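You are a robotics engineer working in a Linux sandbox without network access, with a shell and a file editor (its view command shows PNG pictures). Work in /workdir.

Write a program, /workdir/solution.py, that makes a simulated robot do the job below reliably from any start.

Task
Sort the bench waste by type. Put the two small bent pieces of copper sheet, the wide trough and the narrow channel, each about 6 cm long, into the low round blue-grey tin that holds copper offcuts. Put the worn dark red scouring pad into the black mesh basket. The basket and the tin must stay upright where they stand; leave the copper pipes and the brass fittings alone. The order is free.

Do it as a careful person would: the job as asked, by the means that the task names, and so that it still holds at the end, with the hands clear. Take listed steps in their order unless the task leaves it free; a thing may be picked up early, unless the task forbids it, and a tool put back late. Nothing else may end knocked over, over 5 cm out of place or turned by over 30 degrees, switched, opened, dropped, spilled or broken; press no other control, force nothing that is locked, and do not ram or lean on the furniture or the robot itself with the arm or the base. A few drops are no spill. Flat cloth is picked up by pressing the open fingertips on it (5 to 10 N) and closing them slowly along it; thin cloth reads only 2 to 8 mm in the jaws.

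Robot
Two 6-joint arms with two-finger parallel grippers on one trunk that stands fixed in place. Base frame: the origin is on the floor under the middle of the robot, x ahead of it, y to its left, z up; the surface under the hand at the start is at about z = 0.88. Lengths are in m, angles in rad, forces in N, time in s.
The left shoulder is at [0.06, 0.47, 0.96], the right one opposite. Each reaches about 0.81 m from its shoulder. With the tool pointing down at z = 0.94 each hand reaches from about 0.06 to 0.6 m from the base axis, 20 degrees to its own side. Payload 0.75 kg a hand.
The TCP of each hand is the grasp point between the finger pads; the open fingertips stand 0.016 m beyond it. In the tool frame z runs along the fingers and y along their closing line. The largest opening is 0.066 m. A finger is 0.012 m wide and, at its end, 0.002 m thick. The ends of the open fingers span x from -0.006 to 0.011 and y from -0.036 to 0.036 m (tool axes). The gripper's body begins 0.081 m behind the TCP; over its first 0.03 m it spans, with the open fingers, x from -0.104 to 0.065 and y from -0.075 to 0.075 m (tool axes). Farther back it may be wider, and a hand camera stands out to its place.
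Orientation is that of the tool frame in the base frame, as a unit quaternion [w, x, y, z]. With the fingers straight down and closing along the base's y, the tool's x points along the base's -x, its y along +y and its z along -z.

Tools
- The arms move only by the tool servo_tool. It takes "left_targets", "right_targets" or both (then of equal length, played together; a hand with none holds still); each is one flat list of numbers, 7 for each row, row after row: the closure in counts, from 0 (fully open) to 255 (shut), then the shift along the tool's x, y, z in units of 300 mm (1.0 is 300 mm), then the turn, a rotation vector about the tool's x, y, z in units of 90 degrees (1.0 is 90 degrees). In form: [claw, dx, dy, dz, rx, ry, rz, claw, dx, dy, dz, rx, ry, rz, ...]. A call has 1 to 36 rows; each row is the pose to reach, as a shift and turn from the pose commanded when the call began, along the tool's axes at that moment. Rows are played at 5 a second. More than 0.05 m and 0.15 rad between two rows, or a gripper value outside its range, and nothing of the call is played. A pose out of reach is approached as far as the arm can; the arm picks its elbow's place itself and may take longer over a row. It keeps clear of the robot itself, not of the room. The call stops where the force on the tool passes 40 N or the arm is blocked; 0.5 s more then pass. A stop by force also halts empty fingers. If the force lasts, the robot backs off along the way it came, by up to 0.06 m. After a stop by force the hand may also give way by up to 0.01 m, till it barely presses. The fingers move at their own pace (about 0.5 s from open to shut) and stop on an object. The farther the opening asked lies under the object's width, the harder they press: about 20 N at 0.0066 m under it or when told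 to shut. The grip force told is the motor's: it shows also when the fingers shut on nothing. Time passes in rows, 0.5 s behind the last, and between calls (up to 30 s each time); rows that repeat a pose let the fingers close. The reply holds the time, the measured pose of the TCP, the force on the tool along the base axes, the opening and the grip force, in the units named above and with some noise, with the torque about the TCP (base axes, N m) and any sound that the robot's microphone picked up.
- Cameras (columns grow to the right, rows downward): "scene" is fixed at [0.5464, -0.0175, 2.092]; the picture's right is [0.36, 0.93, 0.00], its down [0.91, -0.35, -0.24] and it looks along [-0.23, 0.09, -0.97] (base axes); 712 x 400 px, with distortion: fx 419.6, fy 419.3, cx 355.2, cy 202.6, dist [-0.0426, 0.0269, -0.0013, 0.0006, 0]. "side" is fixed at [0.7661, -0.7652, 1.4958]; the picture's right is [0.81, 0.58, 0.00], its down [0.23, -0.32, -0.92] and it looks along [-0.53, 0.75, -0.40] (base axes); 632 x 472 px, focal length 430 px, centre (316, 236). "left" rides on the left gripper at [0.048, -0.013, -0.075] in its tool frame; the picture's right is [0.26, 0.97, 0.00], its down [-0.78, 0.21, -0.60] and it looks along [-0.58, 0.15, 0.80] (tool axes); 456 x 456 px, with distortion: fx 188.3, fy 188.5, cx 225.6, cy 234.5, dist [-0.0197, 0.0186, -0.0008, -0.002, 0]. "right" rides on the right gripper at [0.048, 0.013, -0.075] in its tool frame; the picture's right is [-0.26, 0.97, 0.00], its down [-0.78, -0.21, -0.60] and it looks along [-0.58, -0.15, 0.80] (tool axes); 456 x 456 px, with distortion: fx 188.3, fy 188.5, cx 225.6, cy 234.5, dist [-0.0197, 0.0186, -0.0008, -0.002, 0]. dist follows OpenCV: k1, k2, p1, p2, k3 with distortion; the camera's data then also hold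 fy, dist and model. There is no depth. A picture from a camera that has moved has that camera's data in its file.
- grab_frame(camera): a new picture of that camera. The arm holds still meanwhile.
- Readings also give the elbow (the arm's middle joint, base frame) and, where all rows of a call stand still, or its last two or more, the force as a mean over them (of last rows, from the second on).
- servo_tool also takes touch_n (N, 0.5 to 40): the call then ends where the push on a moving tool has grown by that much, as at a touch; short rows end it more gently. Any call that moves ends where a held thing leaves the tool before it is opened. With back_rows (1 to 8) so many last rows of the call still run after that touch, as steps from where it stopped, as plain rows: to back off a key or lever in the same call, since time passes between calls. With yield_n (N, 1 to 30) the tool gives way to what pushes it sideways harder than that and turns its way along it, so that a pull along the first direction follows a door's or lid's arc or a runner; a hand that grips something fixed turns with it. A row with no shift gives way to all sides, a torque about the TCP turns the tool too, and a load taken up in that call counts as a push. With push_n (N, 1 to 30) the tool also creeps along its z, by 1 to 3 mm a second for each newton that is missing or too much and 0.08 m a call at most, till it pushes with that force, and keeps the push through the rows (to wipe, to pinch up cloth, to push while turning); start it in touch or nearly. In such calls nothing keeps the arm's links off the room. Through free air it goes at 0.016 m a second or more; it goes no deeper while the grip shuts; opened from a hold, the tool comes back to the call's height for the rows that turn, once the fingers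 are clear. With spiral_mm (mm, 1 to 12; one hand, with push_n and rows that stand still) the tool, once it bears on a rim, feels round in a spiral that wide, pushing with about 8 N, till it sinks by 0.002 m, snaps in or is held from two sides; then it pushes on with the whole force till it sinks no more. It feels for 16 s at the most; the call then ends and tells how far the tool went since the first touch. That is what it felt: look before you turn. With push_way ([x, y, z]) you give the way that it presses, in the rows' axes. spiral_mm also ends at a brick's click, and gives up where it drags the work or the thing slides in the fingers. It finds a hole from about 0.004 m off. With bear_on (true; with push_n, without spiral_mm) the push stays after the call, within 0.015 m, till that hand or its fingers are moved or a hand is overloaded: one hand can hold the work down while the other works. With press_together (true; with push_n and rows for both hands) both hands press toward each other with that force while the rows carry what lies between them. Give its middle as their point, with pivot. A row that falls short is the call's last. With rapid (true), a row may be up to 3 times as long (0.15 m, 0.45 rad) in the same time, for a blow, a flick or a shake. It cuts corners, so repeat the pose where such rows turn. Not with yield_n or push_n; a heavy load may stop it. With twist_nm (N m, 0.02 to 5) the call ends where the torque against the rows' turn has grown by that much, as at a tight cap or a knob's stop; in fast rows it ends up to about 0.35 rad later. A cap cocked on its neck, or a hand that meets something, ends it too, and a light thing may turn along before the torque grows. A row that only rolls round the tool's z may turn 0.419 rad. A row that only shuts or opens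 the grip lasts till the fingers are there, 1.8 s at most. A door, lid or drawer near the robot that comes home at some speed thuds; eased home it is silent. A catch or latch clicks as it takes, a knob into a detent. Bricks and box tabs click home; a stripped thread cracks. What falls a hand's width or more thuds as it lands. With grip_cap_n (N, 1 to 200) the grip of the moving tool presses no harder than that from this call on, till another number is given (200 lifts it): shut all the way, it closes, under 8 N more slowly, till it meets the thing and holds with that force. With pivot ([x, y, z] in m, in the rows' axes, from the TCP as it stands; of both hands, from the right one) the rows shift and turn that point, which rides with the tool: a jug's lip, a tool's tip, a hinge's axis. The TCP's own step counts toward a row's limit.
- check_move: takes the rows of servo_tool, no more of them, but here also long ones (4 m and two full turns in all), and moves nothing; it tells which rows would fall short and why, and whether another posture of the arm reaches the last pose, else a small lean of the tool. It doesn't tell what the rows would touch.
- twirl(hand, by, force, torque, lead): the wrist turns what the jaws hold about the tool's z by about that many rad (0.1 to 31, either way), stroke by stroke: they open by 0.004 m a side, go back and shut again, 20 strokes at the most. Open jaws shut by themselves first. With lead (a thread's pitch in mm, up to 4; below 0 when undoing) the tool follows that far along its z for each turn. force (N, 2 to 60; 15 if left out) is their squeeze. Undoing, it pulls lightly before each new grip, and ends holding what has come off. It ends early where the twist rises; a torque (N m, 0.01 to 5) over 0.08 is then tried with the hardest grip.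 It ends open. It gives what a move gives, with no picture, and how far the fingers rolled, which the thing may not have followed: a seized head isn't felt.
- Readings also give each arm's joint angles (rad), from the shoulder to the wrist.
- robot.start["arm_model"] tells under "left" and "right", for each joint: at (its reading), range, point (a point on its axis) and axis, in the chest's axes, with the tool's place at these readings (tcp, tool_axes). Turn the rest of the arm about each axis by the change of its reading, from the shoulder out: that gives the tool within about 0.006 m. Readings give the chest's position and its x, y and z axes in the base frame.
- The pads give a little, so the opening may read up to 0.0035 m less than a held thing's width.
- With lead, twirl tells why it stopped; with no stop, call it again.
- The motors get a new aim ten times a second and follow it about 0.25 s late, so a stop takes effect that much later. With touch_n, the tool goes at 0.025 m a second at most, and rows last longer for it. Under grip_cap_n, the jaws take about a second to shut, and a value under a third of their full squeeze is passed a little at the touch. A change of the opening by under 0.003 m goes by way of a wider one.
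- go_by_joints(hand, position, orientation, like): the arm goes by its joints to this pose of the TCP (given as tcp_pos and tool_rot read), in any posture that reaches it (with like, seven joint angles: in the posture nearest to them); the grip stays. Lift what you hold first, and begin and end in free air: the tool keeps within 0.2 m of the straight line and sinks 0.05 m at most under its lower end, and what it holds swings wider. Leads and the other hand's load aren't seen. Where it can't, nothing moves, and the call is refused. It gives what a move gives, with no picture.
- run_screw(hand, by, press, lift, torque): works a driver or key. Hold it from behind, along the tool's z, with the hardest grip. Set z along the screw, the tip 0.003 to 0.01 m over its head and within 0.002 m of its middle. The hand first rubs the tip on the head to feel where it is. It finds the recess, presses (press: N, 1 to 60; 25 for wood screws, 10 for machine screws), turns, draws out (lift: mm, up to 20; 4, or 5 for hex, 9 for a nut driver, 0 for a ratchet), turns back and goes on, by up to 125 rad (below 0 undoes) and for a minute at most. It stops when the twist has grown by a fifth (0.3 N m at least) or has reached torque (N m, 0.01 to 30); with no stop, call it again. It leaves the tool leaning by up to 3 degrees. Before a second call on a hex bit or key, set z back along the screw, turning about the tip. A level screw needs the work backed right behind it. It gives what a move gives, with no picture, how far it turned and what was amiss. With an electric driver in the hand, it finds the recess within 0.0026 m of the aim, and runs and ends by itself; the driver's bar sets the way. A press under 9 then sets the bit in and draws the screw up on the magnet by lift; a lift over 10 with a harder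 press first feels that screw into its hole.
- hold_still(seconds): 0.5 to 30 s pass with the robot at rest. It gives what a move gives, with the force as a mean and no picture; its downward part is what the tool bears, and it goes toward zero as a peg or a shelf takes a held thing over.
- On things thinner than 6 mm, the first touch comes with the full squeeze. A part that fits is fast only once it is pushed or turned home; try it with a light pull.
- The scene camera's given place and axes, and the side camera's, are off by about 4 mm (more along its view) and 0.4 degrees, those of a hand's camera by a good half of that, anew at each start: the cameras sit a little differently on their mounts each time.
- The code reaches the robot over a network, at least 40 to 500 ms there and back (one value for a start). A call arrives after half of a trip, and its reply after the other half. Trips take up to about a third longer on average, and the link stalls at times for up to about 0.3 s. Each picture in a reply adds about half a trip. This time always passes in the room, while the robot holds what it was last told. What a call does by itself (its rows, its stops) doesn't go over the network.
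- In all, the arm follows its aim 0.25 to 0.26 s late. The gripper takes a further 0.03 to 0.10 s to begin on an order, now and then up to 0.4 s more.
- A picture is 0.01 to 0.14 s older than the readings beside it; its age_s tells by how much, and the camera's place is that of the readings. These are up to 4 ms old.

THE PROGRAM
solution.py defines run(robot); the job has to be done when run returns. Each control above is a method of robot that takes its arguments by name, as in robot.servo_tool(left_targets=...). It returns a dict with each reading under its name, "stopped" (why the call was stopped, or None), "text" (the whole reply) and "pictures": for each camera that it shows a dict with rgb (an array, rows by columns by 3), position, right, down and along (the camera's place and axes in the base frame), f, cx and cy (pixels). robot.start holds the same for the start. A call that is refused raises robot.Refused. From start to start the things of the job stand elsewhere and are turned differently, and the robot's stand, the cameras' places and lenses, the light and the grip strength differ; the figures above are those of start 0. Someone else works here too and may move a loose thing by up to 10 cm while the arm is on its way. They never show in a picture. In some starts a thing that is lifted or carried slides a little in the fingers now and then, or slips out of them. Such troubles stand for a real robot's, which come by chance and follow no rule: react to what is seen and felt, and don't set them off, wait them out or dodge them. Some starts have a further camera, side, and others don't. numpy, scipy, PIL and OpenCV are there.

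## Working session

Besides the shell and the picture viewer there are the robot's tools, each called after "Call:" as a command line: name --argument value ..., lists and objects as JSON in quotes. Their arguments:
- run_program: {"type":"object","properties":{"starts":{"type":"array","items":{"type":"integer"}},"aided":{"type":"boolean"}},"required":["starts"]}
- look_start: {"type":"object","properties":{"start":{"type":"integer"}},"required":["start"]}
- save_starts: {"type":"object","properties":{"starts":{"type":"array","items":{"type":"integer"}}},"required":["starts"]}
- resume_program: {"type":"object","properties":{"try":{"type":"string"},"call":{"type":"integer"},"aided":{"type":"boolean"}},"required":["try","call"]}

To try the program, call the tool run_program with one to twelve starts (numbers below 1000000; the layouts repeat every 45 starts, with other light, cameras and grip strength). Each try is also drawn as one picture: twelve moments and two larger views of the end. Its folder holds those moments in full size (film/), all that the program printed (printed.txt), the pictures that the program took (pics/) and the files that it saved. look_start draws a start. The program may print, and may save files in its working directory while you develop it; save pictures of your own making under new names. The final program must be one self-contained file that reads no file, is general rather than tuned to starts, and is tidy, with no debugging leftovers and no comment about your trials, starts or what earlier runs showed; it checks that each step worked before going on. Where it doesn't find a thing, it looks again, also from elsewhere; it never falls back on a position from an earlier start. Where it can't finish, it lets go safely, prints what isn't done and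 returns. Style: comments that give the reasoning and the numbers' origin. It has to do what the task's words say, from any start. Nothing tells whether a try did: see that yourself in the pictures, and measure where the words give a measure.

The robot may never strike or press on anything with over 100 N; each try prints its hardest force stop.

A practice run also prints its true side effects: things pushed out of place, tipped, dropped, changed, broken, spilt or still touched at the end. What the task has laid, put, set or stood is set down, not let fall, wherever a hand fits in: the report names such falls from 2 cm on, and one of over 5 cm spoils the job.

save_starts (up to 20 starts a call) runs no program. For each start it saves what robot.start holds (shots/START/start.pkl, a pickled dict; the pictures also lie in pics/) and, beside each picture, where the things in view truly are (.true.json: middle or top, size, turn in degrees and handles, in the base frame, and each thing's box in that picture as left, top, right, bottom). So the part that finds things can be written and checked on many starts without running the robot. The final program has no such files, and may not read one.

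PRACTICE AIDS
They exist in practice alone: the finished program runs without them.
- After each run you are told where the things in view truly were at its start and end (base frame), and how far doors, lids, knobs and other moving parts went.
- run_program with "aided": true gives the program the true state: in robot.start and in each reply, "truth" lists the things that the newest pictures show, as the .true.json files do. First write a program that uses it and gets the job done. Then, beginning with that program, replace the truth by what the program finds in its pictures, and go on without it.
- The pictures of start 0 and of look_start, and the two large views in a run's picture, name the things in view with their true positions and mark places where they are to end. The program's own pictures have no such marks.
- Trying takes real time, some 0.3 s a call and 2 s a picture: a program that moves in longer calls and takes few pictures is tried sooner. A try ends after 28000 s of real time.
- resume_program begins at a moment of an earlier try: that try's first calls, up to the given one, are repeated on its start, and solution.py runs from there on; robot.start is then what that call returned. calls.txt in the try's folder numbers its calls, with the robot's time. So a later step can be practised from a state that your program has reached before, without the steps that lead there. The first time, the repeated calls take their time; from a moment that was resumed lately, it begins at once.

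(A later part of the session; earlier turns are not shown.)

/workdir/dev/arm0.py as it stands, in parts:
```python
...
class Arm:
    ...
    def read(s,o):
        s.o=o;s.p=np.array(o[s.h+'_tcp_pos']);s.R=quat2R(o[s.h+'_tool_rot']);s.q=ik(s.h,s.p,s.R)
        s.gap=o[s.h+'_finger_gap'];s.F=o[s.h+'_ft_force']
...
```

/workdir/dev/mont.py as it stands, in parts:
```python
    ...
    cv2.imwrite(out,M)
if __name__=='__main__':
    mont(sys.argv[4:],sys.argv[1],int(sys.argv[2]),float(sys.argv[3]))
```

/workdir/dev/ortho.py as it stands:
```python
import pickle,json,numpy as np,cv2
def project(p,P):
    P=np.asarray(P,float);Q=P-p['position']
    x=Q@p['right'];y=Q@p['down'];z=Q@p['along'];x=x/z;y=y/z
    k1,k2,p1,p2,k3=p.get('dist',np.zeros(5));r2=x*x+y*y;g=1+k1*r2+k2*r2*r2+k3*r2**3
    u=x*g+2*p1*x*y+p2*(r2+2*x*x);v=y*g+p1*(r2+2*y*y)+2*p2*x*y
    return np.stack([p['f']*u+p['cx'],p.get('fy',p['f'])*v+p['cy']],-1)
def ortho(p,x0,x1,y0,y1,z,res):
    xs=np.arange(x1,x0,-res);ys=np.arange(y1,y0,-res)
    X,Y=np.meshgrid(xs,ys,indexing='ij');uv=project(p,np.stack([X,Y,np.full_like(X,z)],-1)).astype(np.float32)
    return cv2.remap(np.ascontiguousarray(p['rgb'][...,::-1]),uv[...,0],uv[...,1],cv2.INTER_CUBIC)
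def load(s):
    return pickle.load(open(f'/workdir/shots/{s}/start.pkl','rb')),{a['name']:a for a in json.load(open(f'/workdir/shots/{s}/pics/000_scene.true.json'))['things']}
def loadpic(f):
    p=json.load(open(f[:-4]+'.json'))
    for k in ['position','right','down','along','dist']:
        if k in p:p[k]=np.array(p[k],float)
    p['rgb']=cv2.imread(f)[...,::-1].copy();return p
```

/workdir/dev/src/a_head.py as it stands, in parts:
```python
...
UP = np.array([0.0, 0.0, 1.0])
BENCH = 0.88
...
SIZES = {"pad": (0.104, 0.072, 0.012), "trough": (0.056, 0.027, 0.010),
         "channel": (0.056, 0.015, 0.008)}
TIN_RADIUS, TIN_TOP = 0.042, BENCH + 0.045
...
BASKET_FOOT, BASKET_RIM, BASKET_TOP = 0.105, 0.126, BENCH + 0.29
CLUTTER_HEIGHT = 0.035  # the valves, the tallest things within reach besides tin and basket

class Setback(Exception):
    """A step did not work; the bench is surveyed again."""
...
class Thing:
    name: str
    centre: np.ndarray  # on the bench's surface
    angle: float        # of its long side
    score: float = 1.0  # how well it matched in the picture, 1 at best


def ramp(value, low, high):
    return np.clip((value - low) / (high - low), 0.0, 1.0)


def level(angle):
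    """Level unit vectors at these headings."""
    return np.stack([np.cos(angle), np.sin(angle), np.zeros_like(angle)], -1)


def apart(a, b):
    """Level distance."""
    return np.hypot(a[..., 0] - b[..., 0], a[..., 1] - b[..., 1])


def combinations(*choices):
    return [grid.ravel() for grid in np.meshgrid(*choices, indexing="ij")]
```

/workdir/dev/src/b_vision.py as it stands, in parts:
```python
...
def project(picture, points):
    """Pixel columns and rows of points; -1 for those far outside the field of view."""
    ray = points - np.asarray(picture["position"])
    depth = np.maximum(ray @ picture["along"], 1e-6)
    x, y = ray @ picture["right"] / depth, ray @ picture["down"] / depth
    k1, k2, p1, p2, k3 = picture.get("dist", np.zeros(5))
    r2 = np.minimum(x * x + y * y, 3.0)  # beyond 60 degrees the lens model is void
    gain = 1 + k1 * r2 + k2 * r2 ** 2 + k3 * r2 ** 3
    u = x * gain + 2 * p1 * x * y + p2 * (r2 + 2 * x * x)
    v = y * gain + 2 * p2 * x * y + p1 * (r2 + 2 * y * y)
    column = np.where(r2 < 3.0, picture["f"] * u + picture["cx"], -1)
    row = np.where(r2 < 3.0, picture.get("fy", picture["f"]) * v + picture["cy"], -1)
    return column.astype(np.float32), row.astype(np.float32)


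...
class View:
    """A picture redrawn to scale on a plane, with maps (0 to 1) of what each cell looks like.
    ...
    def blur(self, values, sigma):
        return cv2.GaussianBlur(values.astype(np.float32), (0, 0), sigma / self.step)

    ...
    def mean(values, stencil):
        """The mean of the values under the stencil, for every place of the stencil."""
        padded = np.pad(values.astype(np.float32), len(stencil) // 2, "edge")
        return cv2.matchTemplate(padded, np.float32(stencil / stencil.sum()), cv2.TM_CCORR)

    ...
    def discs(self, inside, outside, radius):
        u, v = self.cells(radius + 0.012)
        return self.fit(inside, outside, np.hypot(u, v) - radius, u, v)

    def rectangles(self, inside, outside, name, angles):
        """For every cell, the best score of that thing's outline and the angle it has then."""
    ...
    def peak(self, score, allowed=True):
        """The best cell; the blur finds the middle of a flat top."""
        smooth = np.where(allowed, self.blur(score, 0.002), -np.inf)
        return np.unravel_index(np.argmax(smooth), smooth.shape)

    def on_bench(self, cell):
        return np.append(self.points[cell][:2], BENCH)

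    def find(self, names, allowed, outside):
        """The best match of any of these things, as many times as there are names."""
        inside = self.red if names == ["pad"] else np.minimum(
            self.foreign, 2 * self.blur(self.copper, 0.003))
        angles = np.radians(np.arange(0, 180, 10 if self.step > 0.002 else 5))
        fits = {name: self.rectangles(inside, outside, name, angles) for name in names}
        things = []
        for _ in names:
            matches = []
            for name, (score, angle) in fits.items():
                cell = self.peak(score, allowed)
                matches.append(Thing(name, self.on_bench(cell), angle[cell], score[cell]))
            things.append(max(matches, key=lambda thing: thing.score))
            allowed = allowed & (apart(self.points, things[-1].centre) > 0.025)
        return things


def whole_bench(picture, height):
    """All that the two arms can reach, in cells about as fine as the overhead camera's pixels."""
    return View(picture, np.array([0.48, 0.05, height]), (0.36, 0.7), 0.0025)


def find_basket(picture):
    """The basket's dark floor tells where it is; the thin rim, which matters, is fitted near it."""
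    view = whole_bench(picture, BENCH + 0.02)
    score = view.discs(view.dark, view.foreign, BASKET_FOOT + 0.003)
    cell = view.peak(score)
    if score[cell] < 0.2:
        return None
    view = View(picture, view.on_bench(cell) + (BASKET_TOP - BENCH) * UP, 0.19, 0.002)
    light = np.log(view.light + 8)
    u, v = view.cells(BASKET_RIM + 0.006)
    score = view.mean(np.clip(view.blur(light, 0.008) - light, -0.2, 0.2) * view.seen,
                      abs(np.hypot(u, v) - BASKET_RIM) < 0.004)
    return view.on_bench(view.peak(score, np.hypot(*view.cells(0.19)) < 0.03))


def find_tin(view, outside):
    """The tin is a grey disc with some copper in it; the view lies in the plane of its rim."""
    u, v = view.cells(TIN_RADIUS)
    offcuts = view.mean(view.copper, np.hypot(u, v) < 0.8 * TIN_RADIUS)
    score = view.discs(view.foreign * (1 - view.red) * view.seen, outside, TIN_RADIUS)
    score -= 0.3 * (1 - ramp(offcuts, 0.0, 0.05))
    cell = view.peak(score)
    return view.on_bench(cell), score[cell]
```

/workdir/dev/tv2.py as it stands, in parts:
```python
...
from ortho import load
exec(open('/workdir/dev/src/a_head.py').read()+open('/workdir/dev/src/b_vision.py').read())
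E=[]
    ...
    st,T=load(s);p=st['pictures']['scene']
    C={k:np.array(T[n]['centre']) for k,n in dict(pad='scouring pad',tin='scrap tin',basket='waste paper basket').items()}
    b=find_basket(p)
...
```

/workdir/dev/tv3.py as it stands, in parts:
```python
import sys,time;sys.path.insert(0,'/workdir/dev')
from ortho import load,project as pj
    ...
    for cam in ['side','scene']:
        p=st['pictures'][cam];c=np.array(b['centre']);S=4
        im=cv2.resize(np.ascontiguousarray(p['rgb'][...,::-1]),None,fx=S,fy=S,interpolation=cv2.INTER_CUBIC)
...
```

View /workdir/view/a.png

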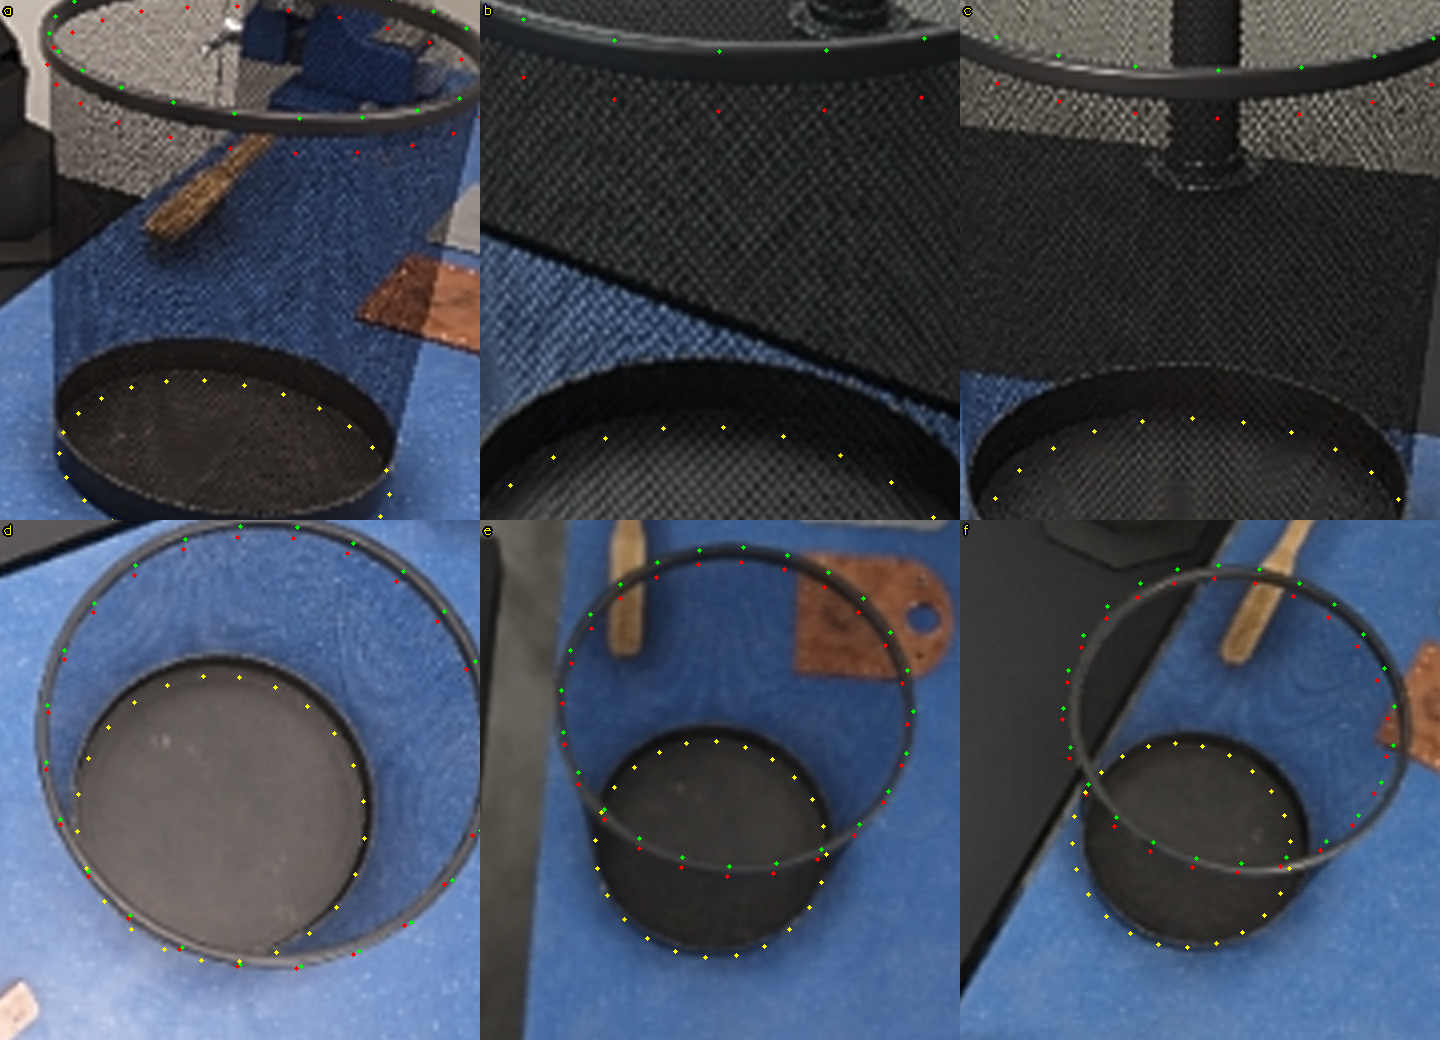

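```bash
cd /workdir/dev/src; python3 - <<'E'
s=open('b_vision.py').read()
a=s.index("def find_basket(");b=s.index("def find_tin(")
s=s[:a]+'''def find_basket(picture):
    """The mesh is hard to see, but the basket's floor and foot band make a dark disc."""
    view = whole_bench(picture, BENCH + 0.017)
    score = view.discs(view.dark, view.foreign, BASKET_FOOT + 0.003)
    cell = view.peak(score)
    return view.on_bench(cell), score[cell]


'''+s[b:]
a=s.index("    def find(self");b=s.index("def whole_bench(")
s=s[:a]+'''    def find(self, names, allowed, outside, count):
        """The best matches of any of these things (the pad, or copper pieces), best first."""
        inside = self.red if "pad" in names else np.minimum(
            self.foreign * self.seen, 2 * self.blur(self.copper, 0.003))
        angles = np.radians(np.arange(0, 180, 10 if self.step > 0.002 else 5))
        fits = {name: self.rectangles(inside, outside, name, angles) for name in names}
        things = []
        for _ in range(count):
            matches = []
            for name, (score, angle) in fits.items():
                cell = self.peak(score, allowed)
                matches.append(Thing(name, self.on_bench(cell), angle[cell], score[cell]))
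            best = max(matches, key=lambda thing: thing.score)
            things.append(best)
            allowed = allowed & (best.beyond(self.points) > 0.008)
        return things


'''+s[b:]
s+='''def near_corner(picture, pad, tip):
    """The pad, shifted so that its corner by the fingertips lies just where the picture has it.

    From low down its far parts are too foreshortened to fit the whole outline.
    """
    inward = level(pad.angle + np.array([0, np.pi / 2]))
    inward *= np.sign(inward @ (pad.centre - tip))[:, None]
    corner = pad.centre - np.array(SIZES["pad"][:2]) / 2 @ inward
    view = View(picture, corner, 0.06, 0.001)
    cells = (view.points[view.blur(view.red, 0.001) > 0.4] - corner) @ inward.T
    cells = cells[cells.max(1) < 0.035]
    if len(cells) < 300:  # a quarter of what the corner fills
        raise Setback("the pad's corner is not where it was")
    return replace(pad, centre=pad.centre + (np.percentile(cells, 2, axis=0) - 0.001) @ inward)


def piece_in_hand(picture, name, tip, plane):
    """Score and middle of a held piece; plane holds the axes that were level when it was gripped.

    The fingers hide a part of it, so dark cells count neither for nor against it.
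    """
    view = View(picture, tip + 0.002 * plane[:, 2], 0.07, 0.001, plane)
    copper = np.minimum(1, 1.5 * view.blur(view.copper, 0.001))
    evidence = copper - (1 - np.maximum(copper, view.dark))
    score, _ = view.rectangles(evidence, 0.3 * copper, name, np.radians(np.arange(-20, 21, 5)))
    cell = view.peak(score, np.hypot(*view.cells(0.07)) < 0.02)
    return score[cell], view.points[cell]


'''
open('b_vision.py','w').write(s)
s=open('a_head.py').read()
s=s.replace('''1 at best

''','''1 at best

    def beyond(self, points):
        """How far points lie outside its outline."""
        sides = (points - self.centre) @ level(self.angle + np.array([0, np.pi / 2])).T
        return (abs(sides) - np.array(SIZES[self.name][:2]) / 2).max(-1)

''',1)
open('a_head.py','w').write(s)
E
cat > c_body.py <<'E'
# ------------------------------------------------------------------------- the arms' geometry
# From robot.start["arm_model"]. Joint angles q: waist, shoulder, elbow, forearm roll, wrist
# pitch, wrist roll. All functions take whole arrays of postures.

SHOULDERS = {"left": np.array([0.06, 0.47, 0.96]), "right": np.array([0.06, -0.47, 0.96])}
UPPER_ARM, FOREARM, HAND = 0.30585, 0.3, 0.19974  # the last from the wrist to the TCP
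UPPER_ARM_BEND = 0.19595
JOINT_LOW = np.array([-3.05, -1.82, 0.035, -3.05, 0.1, -3.05])  # wrist pitch 0 is singular
JOINT_HIGH = np.array([3.05, 1.22, 3.1, 3.05, 2.2, 3.05])
WRIST_TO_TOOL = np.array([[0.0, 0, 1], [0, 1, 0], [-1, 0, 0]])
TIP = np.array([0.0025, 0.0, 0.016])  # the middle between the fingertips, in tool axes
FULL_GAP = 0.066


def turn(axis, angle):
    """Rotation matrices about x, y or z (axis 0, 1, 2)."""
    i, j = (axis + 1) % 3, (axis + 2) % 3
    matrix = np.zeros(np.shape(angle) + (3, 3))
    matrix[..., axis, axis] = 1
    matrix[..., i, i] = matrix[..., j, j] = np.cos(angle)
    matrix[..., j, i], matrix[..., i, j] = np.sin(angle), -np.sin(angle)
    return matrix


def tool_axes(heading, tilt):
    """Fingers leaning from straight down toward the heading, closing on a level line across it."""
    return turn(2, heading) @ turn(1, -np.asarray(tilt)) @ np.diag([-1.0, 1.0, -1.0])


def bearing(hand, point):
    return np.arctan2(point[..., 1] - SHOULDERS[hand][1], point[..., 0] - SHOULDERS[hand][0])


def links(hand, q):
    """Elbow, wrist and TCP, and the axes of the forearm and of the tool."""
    waist = turn(2, q[..., 0])
    elbow = SHOULDERS[hand] + UPPER_ARM * (waist @ turn(1, q[..., 1] + UPPER_ARM_BEND))[..., 2]
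    forearm = waist @ turn(1, q[..., 1] + q[..., 2] - np.pi / 2)
    wrist = elbow + FOREARM * forearm[..., 0]
    tool = forearm @ turn(0, q[..., 3]) @ turn(1, q[..., 4]) @ turn(0, q[..., 5]) @ WRIST_TO_TOOL
    return elbow, wrist, wrist + HAND * tool[..., 2], forearm, tool


def tool_pose(hand, q):
    _, _, tcp, _, tool = links(hand, q)
    return tcp, tool


def posture(hand, tip, tool):
    """The elbow-up joint angles that put the fingertips there; NaN where out of reach."""
    x, y, z = np.moveaxis(tip - tool @ (TIP + HAND * UP) - SHOULDERS[hand], -1, 0)
    span = np.sqrt(x * x + y * y + z * z)
    with np.errstate(invalid="ignore"):
        rise = np.arccos((UPPER_ARM ** 2 + span ** 2 - FOREARM ** 2) / (2 * UPPER_ARM * span))
        bend = np.arccos((span ** 2 - UPPER_ARM ** 2 - FOREARM ** 2) / (2 * UPPER_ARM * FOREARM))
    waist = np.arctan2(y, x)
    lean = np.pi / 2 - np.arcsin(z / span) - rise
    forearm = turn(2, waist) @ turn(1, lean + bend - np.pi / 2)
    w = np.swapaxes(forearm, -1, -2) @ tool @ WRIST_TO_TOOL.T
    return np.stack([waist, lean - UPPER_ARM_BEND, bend + UPPER_ARM_BEND,
                     np.arctan2(w[..., 1, 0], -w[..., 2, 0]),
                     np.arccos(np.clip(w[..., 0, 0], -1, 1)),
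                     np.arctan2(w[..., 0, 1], w[..., 0, 2])], -1)


def raised(hand, q, height):
    """The posture lifted by the shoulder alone.

    The other joints then rest in their friction, so the hand comes down where it went up.
    """
    return q - np.eye(6)[1] * height / apart(tool_pose(hand, q)[0], SHOULDERS[hand])


def parked(hand, outward=0.45):
    """Leaning back with the fingertips over the basket's height, out of the camera's way."""
    return np.array([outward if hand == "left" else -outward, -0.75, 1.65, 0.0, 1.65, 0.0])


# The arm as balls (x, y, z, radius), close enough together that the rim cannot pass between.
FOREARM_BALLS = np.array([(x, y, 0, 0.024) for x in (0, 0.04) for y in (-0.023, 0.023)]
                         + [(x, 0, 0, 0.016) for x in (0.08, 0.11, 0.14, 0.17)]
                         + [(x, 0, 0, 0.026) for x in (0.2, 0.225, 0.25, 0.275, 0.3)])
GRIPPER_BALLS = np.array(
    [(0, 0, z, 0.032) for z in (-0.18, -0.155, -0.13)]
    + [(x, y, z, 0) for x in (-0.025, 0.025) for y in (-0.075, -0.05, 0.05, 0.075)
       for z in (-0.081, -0.111)]                                            # the fingers' rail
    + [(x, y, z, 0) for x in (-0.104, -0.08, -0.055) for y in (-0.021, 0.021)
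       for z in (-0.09, -0.115, -0.14)]                                      # the bracket
    + [(x, y, z, 0) for x, z in ((0.065, -0.081), (0.045, -0.07)) for y in (-0.026, 0.026)])
# Each finger is a pyramid that widens by 0.3 (x, both ways) and 0.4 (outward) of its height.
FINGER_BALLS = np.array([(TIP[0] + x, side * y, TIP[2] - h, 0) for h in (0, 0.015, 0.035, 0.06)
                         for x, y in ((-0.006 - 0.3 * h, 1e-4), (0.006 + 0.3 * h, 1e-4),
                                      (0, 0.002 + 0.4 * h)) for side in (-1, 1)])
# Held by a corner, the pad sticks out about 0.4 rad from the fingers, away from the camera.
PAD_BALLS = np.array([(-0.39 * reach, y, TIP[2] + 0.92 * reach, 0.008)
                      for reach, y in ((0.03, 0), (0.055, -0.045), (0.055, 0.045), (0.1, 0))])


E
cat > d_room.py <<'E'
# -------------------------------------------------------------------------------- planning
# Every choice is the cheapest of many candidates. Costs are 0 when easy and 1 at the limit.

def tight(clearance, least, ample):
    return np.maximum((ample - clearance) / (ample - least), 0) ** 3


class Room:
    """What the arms must keep clear of, from one overhead picture."""

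    def __init__(self, picture):
        self.basket = self.tin = None
        self.things = []
        self.camera = np.asarray(picture["position"])
        self.view = view = whole_bench(picture, BENCH + 0.006)
        self.origin = view.points[0, 0, :2].copy()
        _, labels, stats, _ = cv2.connectedComponentsWithStats(np.uint8(view.foreign < 0.3))
        top = np.zeros(labels.shape, np.uint8)
        if len(stats) > 1:
            largest = np.uint8(labels == 1 + np.argmax(stats[1:, cv2.CC_STAT_AREA]))
            cv2.fillConvexPoly(top, cv2.convexHull(cv2.findNonZero(largest)), 1)
        self.inland = cv2.distanceTransform(top, cv2.DIST_L2, 5) * view.step  # from its edge
        self.heights = np.zeros(labels.shape)

    def focus(self, target):
        """Maps the height of whatever else lies on the bench, 6 mm wider than it is seen."""
        points = self.view.points
        clutter = (self.view.foreign > 0.6) & (self.inland > 0.01)
        clutter &= apart(points, self.tin) > TIN_RADIUS + 0.02
        for share in np.linspace(0, 1, 7):  # the basket leans away from the camera in the map
            height = share * (BASKET_TOP - BENCH)
            scale = (self.camera[2] - BENCH) / (self.camera[2] - BENCH - height)
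            radius = BASKET_FOOT + share * (BASKET_RIM - BASKET_FOOT) + 0.015
            clutter &= apart(points, self.camera + scale * (self.basket - self.camera)) > scale * radius
        heights = CLUTTER_HEIGHT * cv2.morphologyEx(np.uint8(clutter), cv2.MORPH_OPEN, np.ones((2, 2)))
        for thing in self.things:
            heights[thing.beyond(points) < 0.01] = 0
        for thing in self.things:
            if thing is not target:
                heights[thing.beyond(points) < 0] = SIZES[thing.name][2]
        self.heights = cv2.dilate(heights, cv2.getStructuringElement(cv2.MORPH_ELLIPSE, (5, 5)))

    def shift(self, error):
        """Takes out the overhead camera's error, which is about the same all over the bench."""
        self.basket, self.tin = self.basket + error, self.tin + error
        self.origin = self.origin + error[:2]

    def at(self, chart, points):
        cell = np.rint((points[..., :2] - self.origin) / self.view.step).astype(int)
        return chart[np.clip(cell[..., 0], 0, chart.shape[0] - 1),
                     np.clip(cell[..., 1], 0, chart.shape[1] - 1)]

    def strain(self, hand, q, gap, airborne=False, pad=False, in_basket=False):
        """The cost of postures: nearness to things, to the joints' ends and to full stretch."""
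        cost = np.full(q.shape[:-1], np.inf)
        valid = ((q > JOINT_LOW) & (q < JOINT_HIGH)).all(-1)
        gap, q = np.broadcast_to(gap, cost.shape)[valid], q[valid]
        elbow, wrist, tcp, forearm, tool = links(hand, q)
        shoulder = SHOULDERS[hand]

        def placed(balls, origin, axes):
            return origin[:, None] + balls[:, :3] @ np.swapaxes(axes, 1, 2)

        fingers = placed(FINGER_BALLS, tcp, tool) + (
            np.sign(FINGER_BALLS[:, 1:2]) * (tool[:, None, :, 1] * gap[:, None, None] / 2))
        parts = [(placed(GRIPPER_BALLS, tcp, tool), GRIPPER_BALLS[:, 3]),
                 (placed(FOREARM_BALLS, elbow, forearm), FOREARM_BALLS[:, 3]),
                 (shoulder + np.array([[0.6], [0.75], [0.9]]) * (elbow - shoulder)[:, None], [0.035] * 3),
                 (fingers, FINGER_BALLS[:, 3])]
        if pad:  # it may also swing down in the grip
            parts += [(placed(PAD_BALLS, tcp, tool), PAD_BALLS[:, 3]), (tcp[:, None] - 0.11 * UP, [0])]
        points = np.concatenate([part for part, _ in parts], 1).astype(np.float32)
        radii = np.concatenate([part for _, part in parts]).astype(np.float32)
        z = points[..., 2]

        wall = apart(points, self.basket) - (
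            BASKET_FOOT + (BASKET_RIM - BASKET_FOOT) * ramp(z, BENCH, BASKET_TOP))
        if in_basket:
            wall = abs(wall)
        wall, above = wall - 0.004, z - BASKET_TOP  # the rim's tube is 8 mm thick
        basket = outside_corner(wall, above) - radii
        tin = outside_corner(apart(points, self.tin) - TIN_RADIUS, z - TIN_TOP) - radii
        underside = z - radii - BENCH
        heights = self.at(self.heights, points)
        # The hand may truly lean 0.1 rad from its reading, which is 0.01 m at its body; the
        # wrist is 0.015 m off. Near full stretch (0.598 m) friction reads as a stopping force.
        total = (tight(basket.min(1), 0.012, 0.05) + tight(tin.min(1), 0.006, 0.03)
                 + tight(underside[:, :len(GRIPPER_BALLS)].min(1), 0.008, 0.025)
                 + tight(-np.linalg.norm(wrist - shoulder, axis=1), -0.594, -0.54)
                 + tight(np.minimum(q - JOINT_LOW, JOINT_HIGH - q).min(1), 0.03, 0.25)
                 + tight(np.linalg.norm(tcp - shoulder, axis=1), 0.15, 0.22)
                 # Clutter's height is a guess and a light touch does no harm: it never forbids.
                 + 0.5 * ramp(np.where(heights > 0, heights - underside, -1).max(1), -0.003, 0.012))
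        if airborne:
            total += tight(fingers[..., 2].min(1) - BENCH, 0.01, 0.06)
        if pad:  # should it slip, it is to land on the bench
            total += 0.15 * (1 - ramp(self.at(self.inland, tcp + 0.05 * tool[..., 2]), 0, 0.1))
        cost[valid] = total
        return cost


def outside_corner(beside, above):
    """Signed distance from an upright cylinder, given those from its wall and its top."""
    return (np.hypot(np.maximum(beside, 0), np.maximum(above, 0))
            + np.minimum(np.maximum(beside, above), 0))


E
cat > e_plan.py <<'E'
JOINT_WEIGHTS = np.array([1.0, 1.0, 0.7, 0.3, 0.4, 0.2])  # roughly how far each swings the arm


def effort(q, other):
    return np.linalg.norm((q - other) * JOINT_WEIGHTS, axis=-1)


def plan_route(room, hand, start, goal, gap, pad):
    """Postures to pass through: straight on if that is free, else two bred by trial and error."""
    def strains(vias):
        ends = np.ones((len(vias), 1, 1))
        knots = np.concatenate([ends * start, vias, ends * goal], 1)
        share = np.linspace(0, 1, 14)[:, None]
        q = knots[:, :-1, None] * (1 - share) + knots[:, 1:, None] * share
        return (np.minimum(room.strain(hand, q, gap, airborne=True, pad=pad), 500),
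                effort(knots[:, 1:], knots[:, :-1]))

    straight = start + np.array([[1 / 3], [2 / 3]]) * (goal - start)
    strain = strains(straight[None])[0].ravel()
    unavoidable = max(strain[0], strain[-1])
    if strain.max() < unavoidable + 0.05:
        return [goal]
    tucked = np.array([start, goal])
    tucked[:, [1, 2, 4]] = parked(hand)[[1, 2, 4]]
    lifted = np.array([raised(hand, start, 0.25), raised(hand, goal, 0.25)])
    best = np.array([straight, tucked, lifted, (tucked + lifted) / 2])
    random = np.random.default_rng(0)
    for spread in (0.4, 0.3, 0.2, 0.15, 0.1, 0.05):
        vias = np.concatenate([best, np.resize(best, (60, 2, 6)) + random.normal(0, spread, (60, 2, 6))])
        strain, lengths = strains(vias)
        order = np.argsort((lengths * (1 + 6 * strain.mean(2))).sum(1) + 3 * strain.max((1, 2)))
        best = vias[order[:6]]
    if strain[order[0]].max() > max(unavoidable, 1) + 0.5:
        raise Setback(f"no clear way for the {hand} arm")
    return [*best[0], goal]


@dataclass
class Touch:
    """Where a hand is to come down: to grip a thing, or to slide it along a way."""
    hand: str
    cost: float
    q: np.ndarray
    gap: float
    way: np.ndarray = None


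def carrier(name):
    return "left" if name == "pad" else "right"


def touching(hand, point, heading, tilt):
    """The posture with the lower edge of the 12 mm wide fingertips at that point's height."""
    return posture(hand, point + 0.006 * abs(np.sin(tilt))[..., None] * UP, tool_axes(heading, tilt))


def grips(room, name, centres, angles):
    """Cost, posture and opening of the ways to grip a thing, for each of these places."""
    length, width, _ = SIZES[name]
    if name == "pad":
        # The pad is wider than the jaws and too stiff to pinch up, but a corner fits between
        # them. Gripped with the fingers leaning toward it, it later hangs down from their tips
        # and so reaches the basket's floor, which the hand cannot.
        corner, skew, tilt = combinations(np.arange(4), np.radians([-12, -6, 0, 6, 12]),
                                          np.radians([38, 45]))
        inward = angles[:, None] + np.pi / 4 + corner * np.pi / 2
        diagonal = np.stack([length * np.array([1, -1, -1, 1])[corner] / 2,
                             width * np.array([1, 1, -1, -1])[corner] / 2, 0 * skew], -1)
        tips = centres[:, None] - diagonal @ turn(2, -angles) + CORNER_DEPTH * level(inward)
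        heading, gap = inward + skew, np.full(skew.shape, FULL_GAP)
        cost = 0.15 * (skew / np.radians(12)) ** 2 + 0.5 * (np.radians(45) - tilt)
    else:
        # Across its width. Leaning lengthens the reach; a piece met askew turns into the jaws.
        flip, skew, tilt = combinations([0, np.pi], np.radians(np.arange(-40, 41, 10)),
                                        np.radians([-35, -25, -12, 0, 12, 22, 30, 37, 44, 50]))
        heading = angles[:, None] + flip + skew
        tips = centres[:, None] + np.zeros((len(skew), 1))
        gap = np.minimum(width / np.cos(skew) + 0.012 * abs(np.tan(skew)) + 0.026, FULL_GAP)
        cost = 0.5 * abs(skew / np.radians(40)) ** 2.5 + 0.12 * tilt ** 2 + 0.05 * (tilt < 0)
    hand = carrier(name)
    q = touching(hand, tips, heading, tilt)
    return cost + room.strain(hand, q, gap) + tight(room.at(room.inland, tips), 0.005, 0.05), q, gap


def plan_grip(room, thing, near=None):
    """The best grip; with near, one close to that posture is preferred."""
    cost, q, gap = grips(room, thing.name, thing.centre[None], np.array([thing.angle]))
    best = np.argmin(cost[0] + (0 if near is None else 0.5 * np.nan_to_num(effort(q[0], near))))
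    return Touch(carrier(thing.name), cost[0, best], q[0, best], gap[best])


def plan_slide(room, thing, hands, near=None):
    """The best way to slide a thing to where its carrier grips it easily.

    Two fingertips on the pad also turn it; a piece under the shut tips keeps its angle.
    """
    length, width, height = SIZES[thing.name]
    pad = thing.name == "pad"
    steps = np.arange(-0.3, 0.301, 0.025)
    dx, dy, twist = combinations(steps, steps, np.radians([-40, -20, 0, 20, 40] if pad else [0]))
    moves = np.stack([dx, dy, 0 * dx], -1)
    share = np.linspace(0, 1, 13)
    centres = thing.centre + moves[:, None] * share[:, None]
    a, b = combinations(np.linspace(-0.5, 0.5, 5) * length, np.linspace(-0.5, 0.5, 3) * width)
    outline = centres[:, :, None] + np.stack([a, b, 0 * a], -1) @ turn(
        2, -thing.angle - twist[:, None] * share)
    blocked = ((room.at(room.heights, outline) > 0) | (room.at(room.inland, outline) == 0)
               | (apart(outline, room.tin) < TIN_RADIUS + 0.012)
               | (apart(outline, room.basket) < BASKET_FOOT + 0.015)).sum(2)
    cost = (0.2 + 0.6 * np.hypot(dx, dy) + 0.05 * abs(twist)
            + 0.15 * (blocked.max(1) - blocked[:, 0] + blocked[:, -1]))
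    free = np.flatnonzero(cost < 0.8)
    cost = cost[free] + grips(room, thing.name, centres[free, -1], thing.angle + twist[free])[0].min(1)
    goals, cost = free[np.argsort(cost)[:120]], np.sort(cost)[:120]

    gap = 0.035 if pad else 0.003
    best = Touch(hands[0], np.inf, None, gap)
    for hand in hands if len(goals) else []:
        heading, tilt = combinations(bearing(hand, thing.centre) + np.radians(np.arange(-75, 76, 25)),
                                     np.radians([0, 20, 33, 43, 50]))
        points = centres[goals, None] + (height if pad else 0) * UP
        ways = touching(hand, points, heading[:, None] + twist[goals, None, None] * share, tilt[:, None])
        strain = room.strain(hand, ways[:, :, ::4], gap).max(2)
        total = np.where(strain < 1.3, cost[:, None] + 0.4 * strain + 0.03 * tilt, np.inf)
        total[~(abs(np.diff(ways, axis=2)) < 0.5).all((2, 3))] = np.inf  # a joint would wrap round
        bias = 0 if near is None else 0.5 * np.nan_to_num(effort(ways[:, :, 0], near))
        choice = np.unravel_index(np.argmin(total + bias), total.shape)
        if total[choice] < best.cost:
            best = Touch(hand, total[choice], ways[choice][0], gap, ways[choice])
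    return best


def plan_descent(room, hand):
    """Postures from over the basket down into it, as deep as is safe and useful.

    Over the rim the hand can only lean far outward, and it has to right itself while the
    forearm comes down over the rim. For each height, dynamic programming picks the fingertips'
    offset from the middle and their tilt.
    """
    heading = bearing(hand, room.basket)
    offset, tilt = combinations(np.arange(-0.07, 0.051, 0.01), np.radians(np.arange(-20, 76, 5)))
    heights = np.append(np.arange(BASKET_TOP + 0.13, 1.03, -0.02), np.arange(1.025, 0.97, -0.01))
    tips = room.basket + offset[:, None] * level(heading) + (heights - BENCH)[:, None, None] * UP
    q = posture(hand, tips, tool_axes(heading, tilt))
    strain = room.strain(hand, q, 0.01, pad=True, in_basket=True)
    change = ((offset - offset[:, None]) / 0.025) ** 2 + ((tilt - tilt[:, None]) / 0.2) ** 2
    ways, totals = np.arange(len(tilt))[:, None], strain[0] ** 2
    deepest = None
    for row in range(1, len(heights)):
        onward = totals + np.where(change < 1.5, 0.02 * change, np.inf)
        ways = np.column_stack([ways[onward.argmin(1)], np.arange(len(tilt))])
        totals = onward.min(1) + strain[row] ** 2
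        way = np.arange(row + 1), ways[np.argmin(totals + 0.3 * tilt ** 2)]
        # The pad hangs 0.1 m down: from 1.025 m on it is within 0.04 m of the floor.
        if heights[row] < 1.03 and strain[way].max() < (1.5 if heights[row] > 1.0 else 0.8):
            deepest = q[way]
    if deepest is None:
        raise Setback("the hand does not fit into the basket")
    return deepest


E
sed -i 's/^CLUTTER_HEIGHT = /CORNER_DEPTH = 0.026  # this far in from its corner the pad is 0.052 wide, 0.014 under the opening\nCLUTTER_HEIGHT = /' a_head.py
cat > ../tp.py <<'E'
import sys,time,pickle,os;sys.path.insert(0,'/workdir/dev')
from ortho import load
exec(''.join(open('/workdir/dev/src/'+f).read() for f in ['a_head.py','b_vision.py','c_body.py','d_room.py','e_plan.py']))
def room_of(s):
    st,T=load(s);p=st['pictures']['scene'];r=Room(p);f='/tmp/room%d.pkl'%s
    if not os.path.exists(f):
        r.basket,sc=find_basket(p);r.tin=np.array(T['scrap tin']['centre'][:2]+[.88]);v=r.view;al=(apart(v.points,r.tin)>.05)&(r.inland>0)
        r.things=v.find(['pad'],al,v.red,1)+v.find(['trough','channel'],al,v.foreign,2);pickle.dump((r.basket,sc,r.tin,[vars(t) for t in r.things]),open(f,'wb'))
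    r.basket,r.bs,r.tin,th=pickle.load(open(f,'rb'));r.things=[Thing(**t) for t in th];return r
def desc(h,q):
    if q is None or np.isnan(q).any():return '-'
    e,w,t,f,R=links(h,q);return 't%2.0f d%.3f'%(np.degrees(np.arccos(-R[2,2])),np.linalg.norm(w-SHOULDERS[h]))
if __name__=='__main__':
  for s in eval(sys.argv[1]):
    r=room_of(s);o='%2d b%.2f'%(s,r.bs);t0=time.time()
    for th in list(r.things):
        r.focus(th);g=plan_grip(r,th);o+=' | %s %.2f %s'%(th.name[:2],min(g.cost,9),desc(g.hand,g.q))
        if g.cost>.25:
            sl=plan_slide(r,th,['right','left'])
            if sl.cost<g.cost:o+=' S%s %.2f %s %s'%(sl.hand[0],sl.cost,desc(sl.hand,sl.q),(tool_pose(sl.hand,sl.way[-1])[0]-tool_pose(sl.hand,sl.q)[0])[:2].round(2))
        r.things.remove(th);r.view.foreign[th.beyond(r.view.points)<.01]=0
    try:
        d=plan_descent(r,'left');st=r.strain('left',d,.01,pad=True,in_basket=True);o+=' | z%.3f %s s%.2f'%(tool_pose('left',d[-1])[0][2]-.016,desc('left',d[-1]),st.max())
    except Setback as e:o+=' | NO'
    print(o,'%.0fs'%(time.time()-t0),flush=True)
E
cd ..; timeout 570 python3 tp.py "range(35)"
```

```text
 0 b0.66 | pa 0.91 t45 d0.445 Sr 0.23 t 0 d0.485 [ 0.   -0.02] | ch 0.02 t22 d0.539 | tr 0.09 t44 d0.550 | z0.985 t 5 d0.527 s0.73 9s
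 1 b0.92 | pa 0.17 t45 d0.514 | tr 0.26 t44 d0.562 | ch 0.22 t44 d0.561 | z0.995 t 5 d0.519 s0.56 1s
 2 b0.90 | pa 0.00 t45 d0.487 | tr 0.51 t50 d0.549 Sr 0.34 t50 d0.544 [-0.1  -0.07] | ch 0.41 t44 d0.564 Sr 0.28 t33 d0.534 [-0.07 -0.07] | z0.974 t15 d0.497 s0.72 17s
 3 b0.95 | pa 0.12 t38 d0.415 | tr 0.02 t22 d0.534 | ch 0.01 t12 d0.530 | z0.974 t15 d0.454 s0.43 1s
 4 b0.82 | pa 0.00 t45 d0.501 | tr 9.00 - Sl 0.45 t50 d0.527 [-0.2  -0.12] | ch 0.10 t44 d0.554 | z0.974 t15 d0.476 s0.55 3s
 5 b0.87 | pa 0.04 t45 d0.521 | tr 0.05 t37 d0.547 | ch 0.07 t37 d0.550 | z0.974 t15 d0.465 s0.48 1s
 6 b0.87 | pa 0.00 t45 d0.507 | ch 0.01 t12 d0.546 | tr 0.11 t30 d0.561 | z0.995 t 5 d0.520 s0.56 0s
 7 b0.87 | pa 0.04 t45 d0.454 | tr 0.05 t37 d0.539 | ch 0.07 t37 d0.545 | z0.974 t15 d0.455 s0.43 0s
 8 b0.74 | pa 0.23 t45 d0.564 | tr 0.01 t12 d0.546 | ch 0.00 t 0 d0.517 | z0.974 t15 d0.463 s0.47 0s
 9 b0.76 | pa 0.60 t38 d0.479 Sr 0.24 t20 d0.533 [ 0. -0.] | ch 0.02 t22 d0.542 | tr 0.66 t50 d0.557 Sr 0.30 t33 d0.546 [-0.05 -0.12] | z0.974 t15 d0.472 s0.52 6s
10 b0.79 | pa 0.00 t45 d0.397 | tr 0.06 t37 d0.551 | ch 0.03 t30 d0.540 | z0.974 t15 d0.445 s0.43 0s
11 b0.78 | pa 0.07 t38 d0.410 | tr 0.06 t37 d0.551 | ch 0.05 t37 d0.533 | z0.985 t 0 d0.485 s0.61 0s
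12 b0.88 | pa 0.01 t45 d0.550 | tr 0.17 t44 d0.550 | ch 0.01 t12 d0.544 | z0.974 t15 d0.463 s0.47 0s
13 b0.79 | pa 1.12 t45 d0.524 Sr 0.25 t20 d0.528 [ 0.   -0.03] | tr 0.64 t50 d0.575 Sr 0.43 t50 d0.562 [-0.15  0.03] | ch 0.12 t44 d0.558 | z0.995 t 5 d0.507 s0.46 18s
14 b0.91 | pa 0.00 t45 d0.479 | tr 0.09 t44 d0.548 | ch 0.40 t50 d0.556 Sr 0.29 t33 d0.535 [-0.05 -0.1 ] | z0.974 t15 d0.449 s0.43 17s
15 b0.75 | pa 0.00 t45 d0.497 | tr 0.02 t22 d0.539 | ch 0.02 t22 d0.543 | z0.985 t 5 d0.519 s0.64 0s
16 b0.91 | pa 0.30 t45 d0.561 Sr 0.23 t 0 d0.384 [0.03 0.03] | tr 0.05 t30 d0.550 | ch 0.02 t22 d0.541 | z0.974 t15 d0.459 s0.45 13s
17 b0.53 | pa 0.00 t45 d0.524 | tr 0.82 t50 d0.571 Sr 0.29 t33 d0.540 [-0.1  -0.07] | ch 0.01 t12 d0.529 | z0.985 t 5 d0.518 s0.64 18s
18 b0.83 | pa 1.33 t45 d0.546 Sr 0.25 t20 d0.531 [-0.02 -0.  ] | tr 0.10 t44 d0.554 | ch 0.54 t50 d0.569 Sr 0.30 t33 d0.545 [-0.12 -0.05] | z1.005 t15 d0.545 s0.72 5s
19 b0.83 | pa 0.04 t45 d0.548 | tr 0.07 t37 d0.551 | ch 0.05 t37 d0.532 | z0.995 t 5 d0.529 s0.67 1s
20 b0.86 | pa 0.00 t45 d0.534 | tr 0.07 t37 d0.545 | ch 0.02 t22 d0.534 | z1.005 t15 d0.542 s0.67 1s
21 b0.81 | pa 0.00 t45 d0.534 | tr 0.02 t22 d0.547 | ch 0.35 t50 d0.433 Sr 0.25 t33 d0.488 [-0.02 -0.05] | z1.005 t10 d0.540 s0.48 6s
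22 b0.87 | pa 0.00 t45 d0.423 | tr 9.00 - Sl 0.38 t20 d0.520 [-0.12 -0.17] | ch 2.52 t50 d0.599 Sl 0.35 t43 d0.524 [-0.15 -0.1 ] | z0.974 t15 d0.459 s0.45 4s
23 b0.87 | pa 0.00 t45 d0.497 | tr 0.05 t37 d0.540 | ch 0.02 t22 d0.534 | z0.974 t10 d0.436 s0.48 1s
24 b0.85 | pa 0.35 t45 d0.572 Sr 0.22 t 0 d0.429 [-0. -0.] | tr 0.06 t37 d0.553 | ch 0.23 t44 d0.562 | z0.985 t 5 d0.529 s0.76 2s
25 b0.90 | pa 0.00 t45 d0.503 | tr 0.42 t50 d0.559 Sr 0.32 t43 d0.555 [-0.1 -0.1] | ch 0.07 t37 d0.538 | z0.974 t15 d0.482 s0.59 3s
26 b0.86 | pa 0.13 t45 d0.565 | ch 0.04 t22 d0.550 | tr 0.07 t37 d0.543 | z0.974 t15 d0.453 s0.43 1s
27 b0.81 | pa 3.61 t45 d0.605 Sr 0.38 t 0 d0.384 [0.02 0.05] | tr 0.02 t22 d0.528 | ch 0.00 t 0 d0.519 | z0.985 t 0 d0.482 s0.58 3s
28 b0.90 | pa 0.00 t45 d0.539 | tr 9.00 - Sr 0.60 t50 d0.583 [-0.22 -0.07] | ch 0.62 t44 d0.547 Sr 0.30 t33 d0.553 [-0.1  -0.07] | z0.974 t10 d0.390 s0.35 4s
29 b0.84 | pa 0.00 t45 d0.380 | tr 0.09 t44 d0.550 | ch 0.03 t30 d0.542 | z0.974 t15 d0.481 s0.59 1s
30 b0.59 | pa 2.67 t45 d0.604 Sr 0.25 t 0 d0.483 [-0.05  0.02] | tr 0.24 t22 d0.567 | ch 0.01 t12 d0.537 | z1.005 t10 d0.545 s0.53 2s
31 b0.51 | pa 0.36 t45 d0.576 Sr 0.24 t 0 d0.432 [-0.02  0.03] | tr 0.01 t12 d0.539 | ch 0.02 t22 d0.536 | z0.985 t 5 d0.515 s0.64 2s
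32 b0.85 | pa 0.28 t45 d0.567 Sr 0.24 t 0 d0.553 [-0.03 -0.  ] | tr 0.19 t44 d0.557 | ch 0.06 t30 d0.553 | z0.995 t 5 d0.509 s0.47 3s
33 b0.88 | pa 0.00 t45 d0.447 | tr 0.43 t50 d0.560 Sr 0.30 t43 d0.538 [-0.07 -0.1 ] | ch 0.03 t22 d0.553 | z0.974 t15 d0.483 s0.60 5s
34 b0.74 | pa 0.00 t45 d0.466 | tr 0.50 t50 d0.567 Sr 0.31 t43 d0.550 [-0.1 -0.1] | ch 0.04 t30 d0.548 | z0.974 t15 d0.460 s0.45 1s
```

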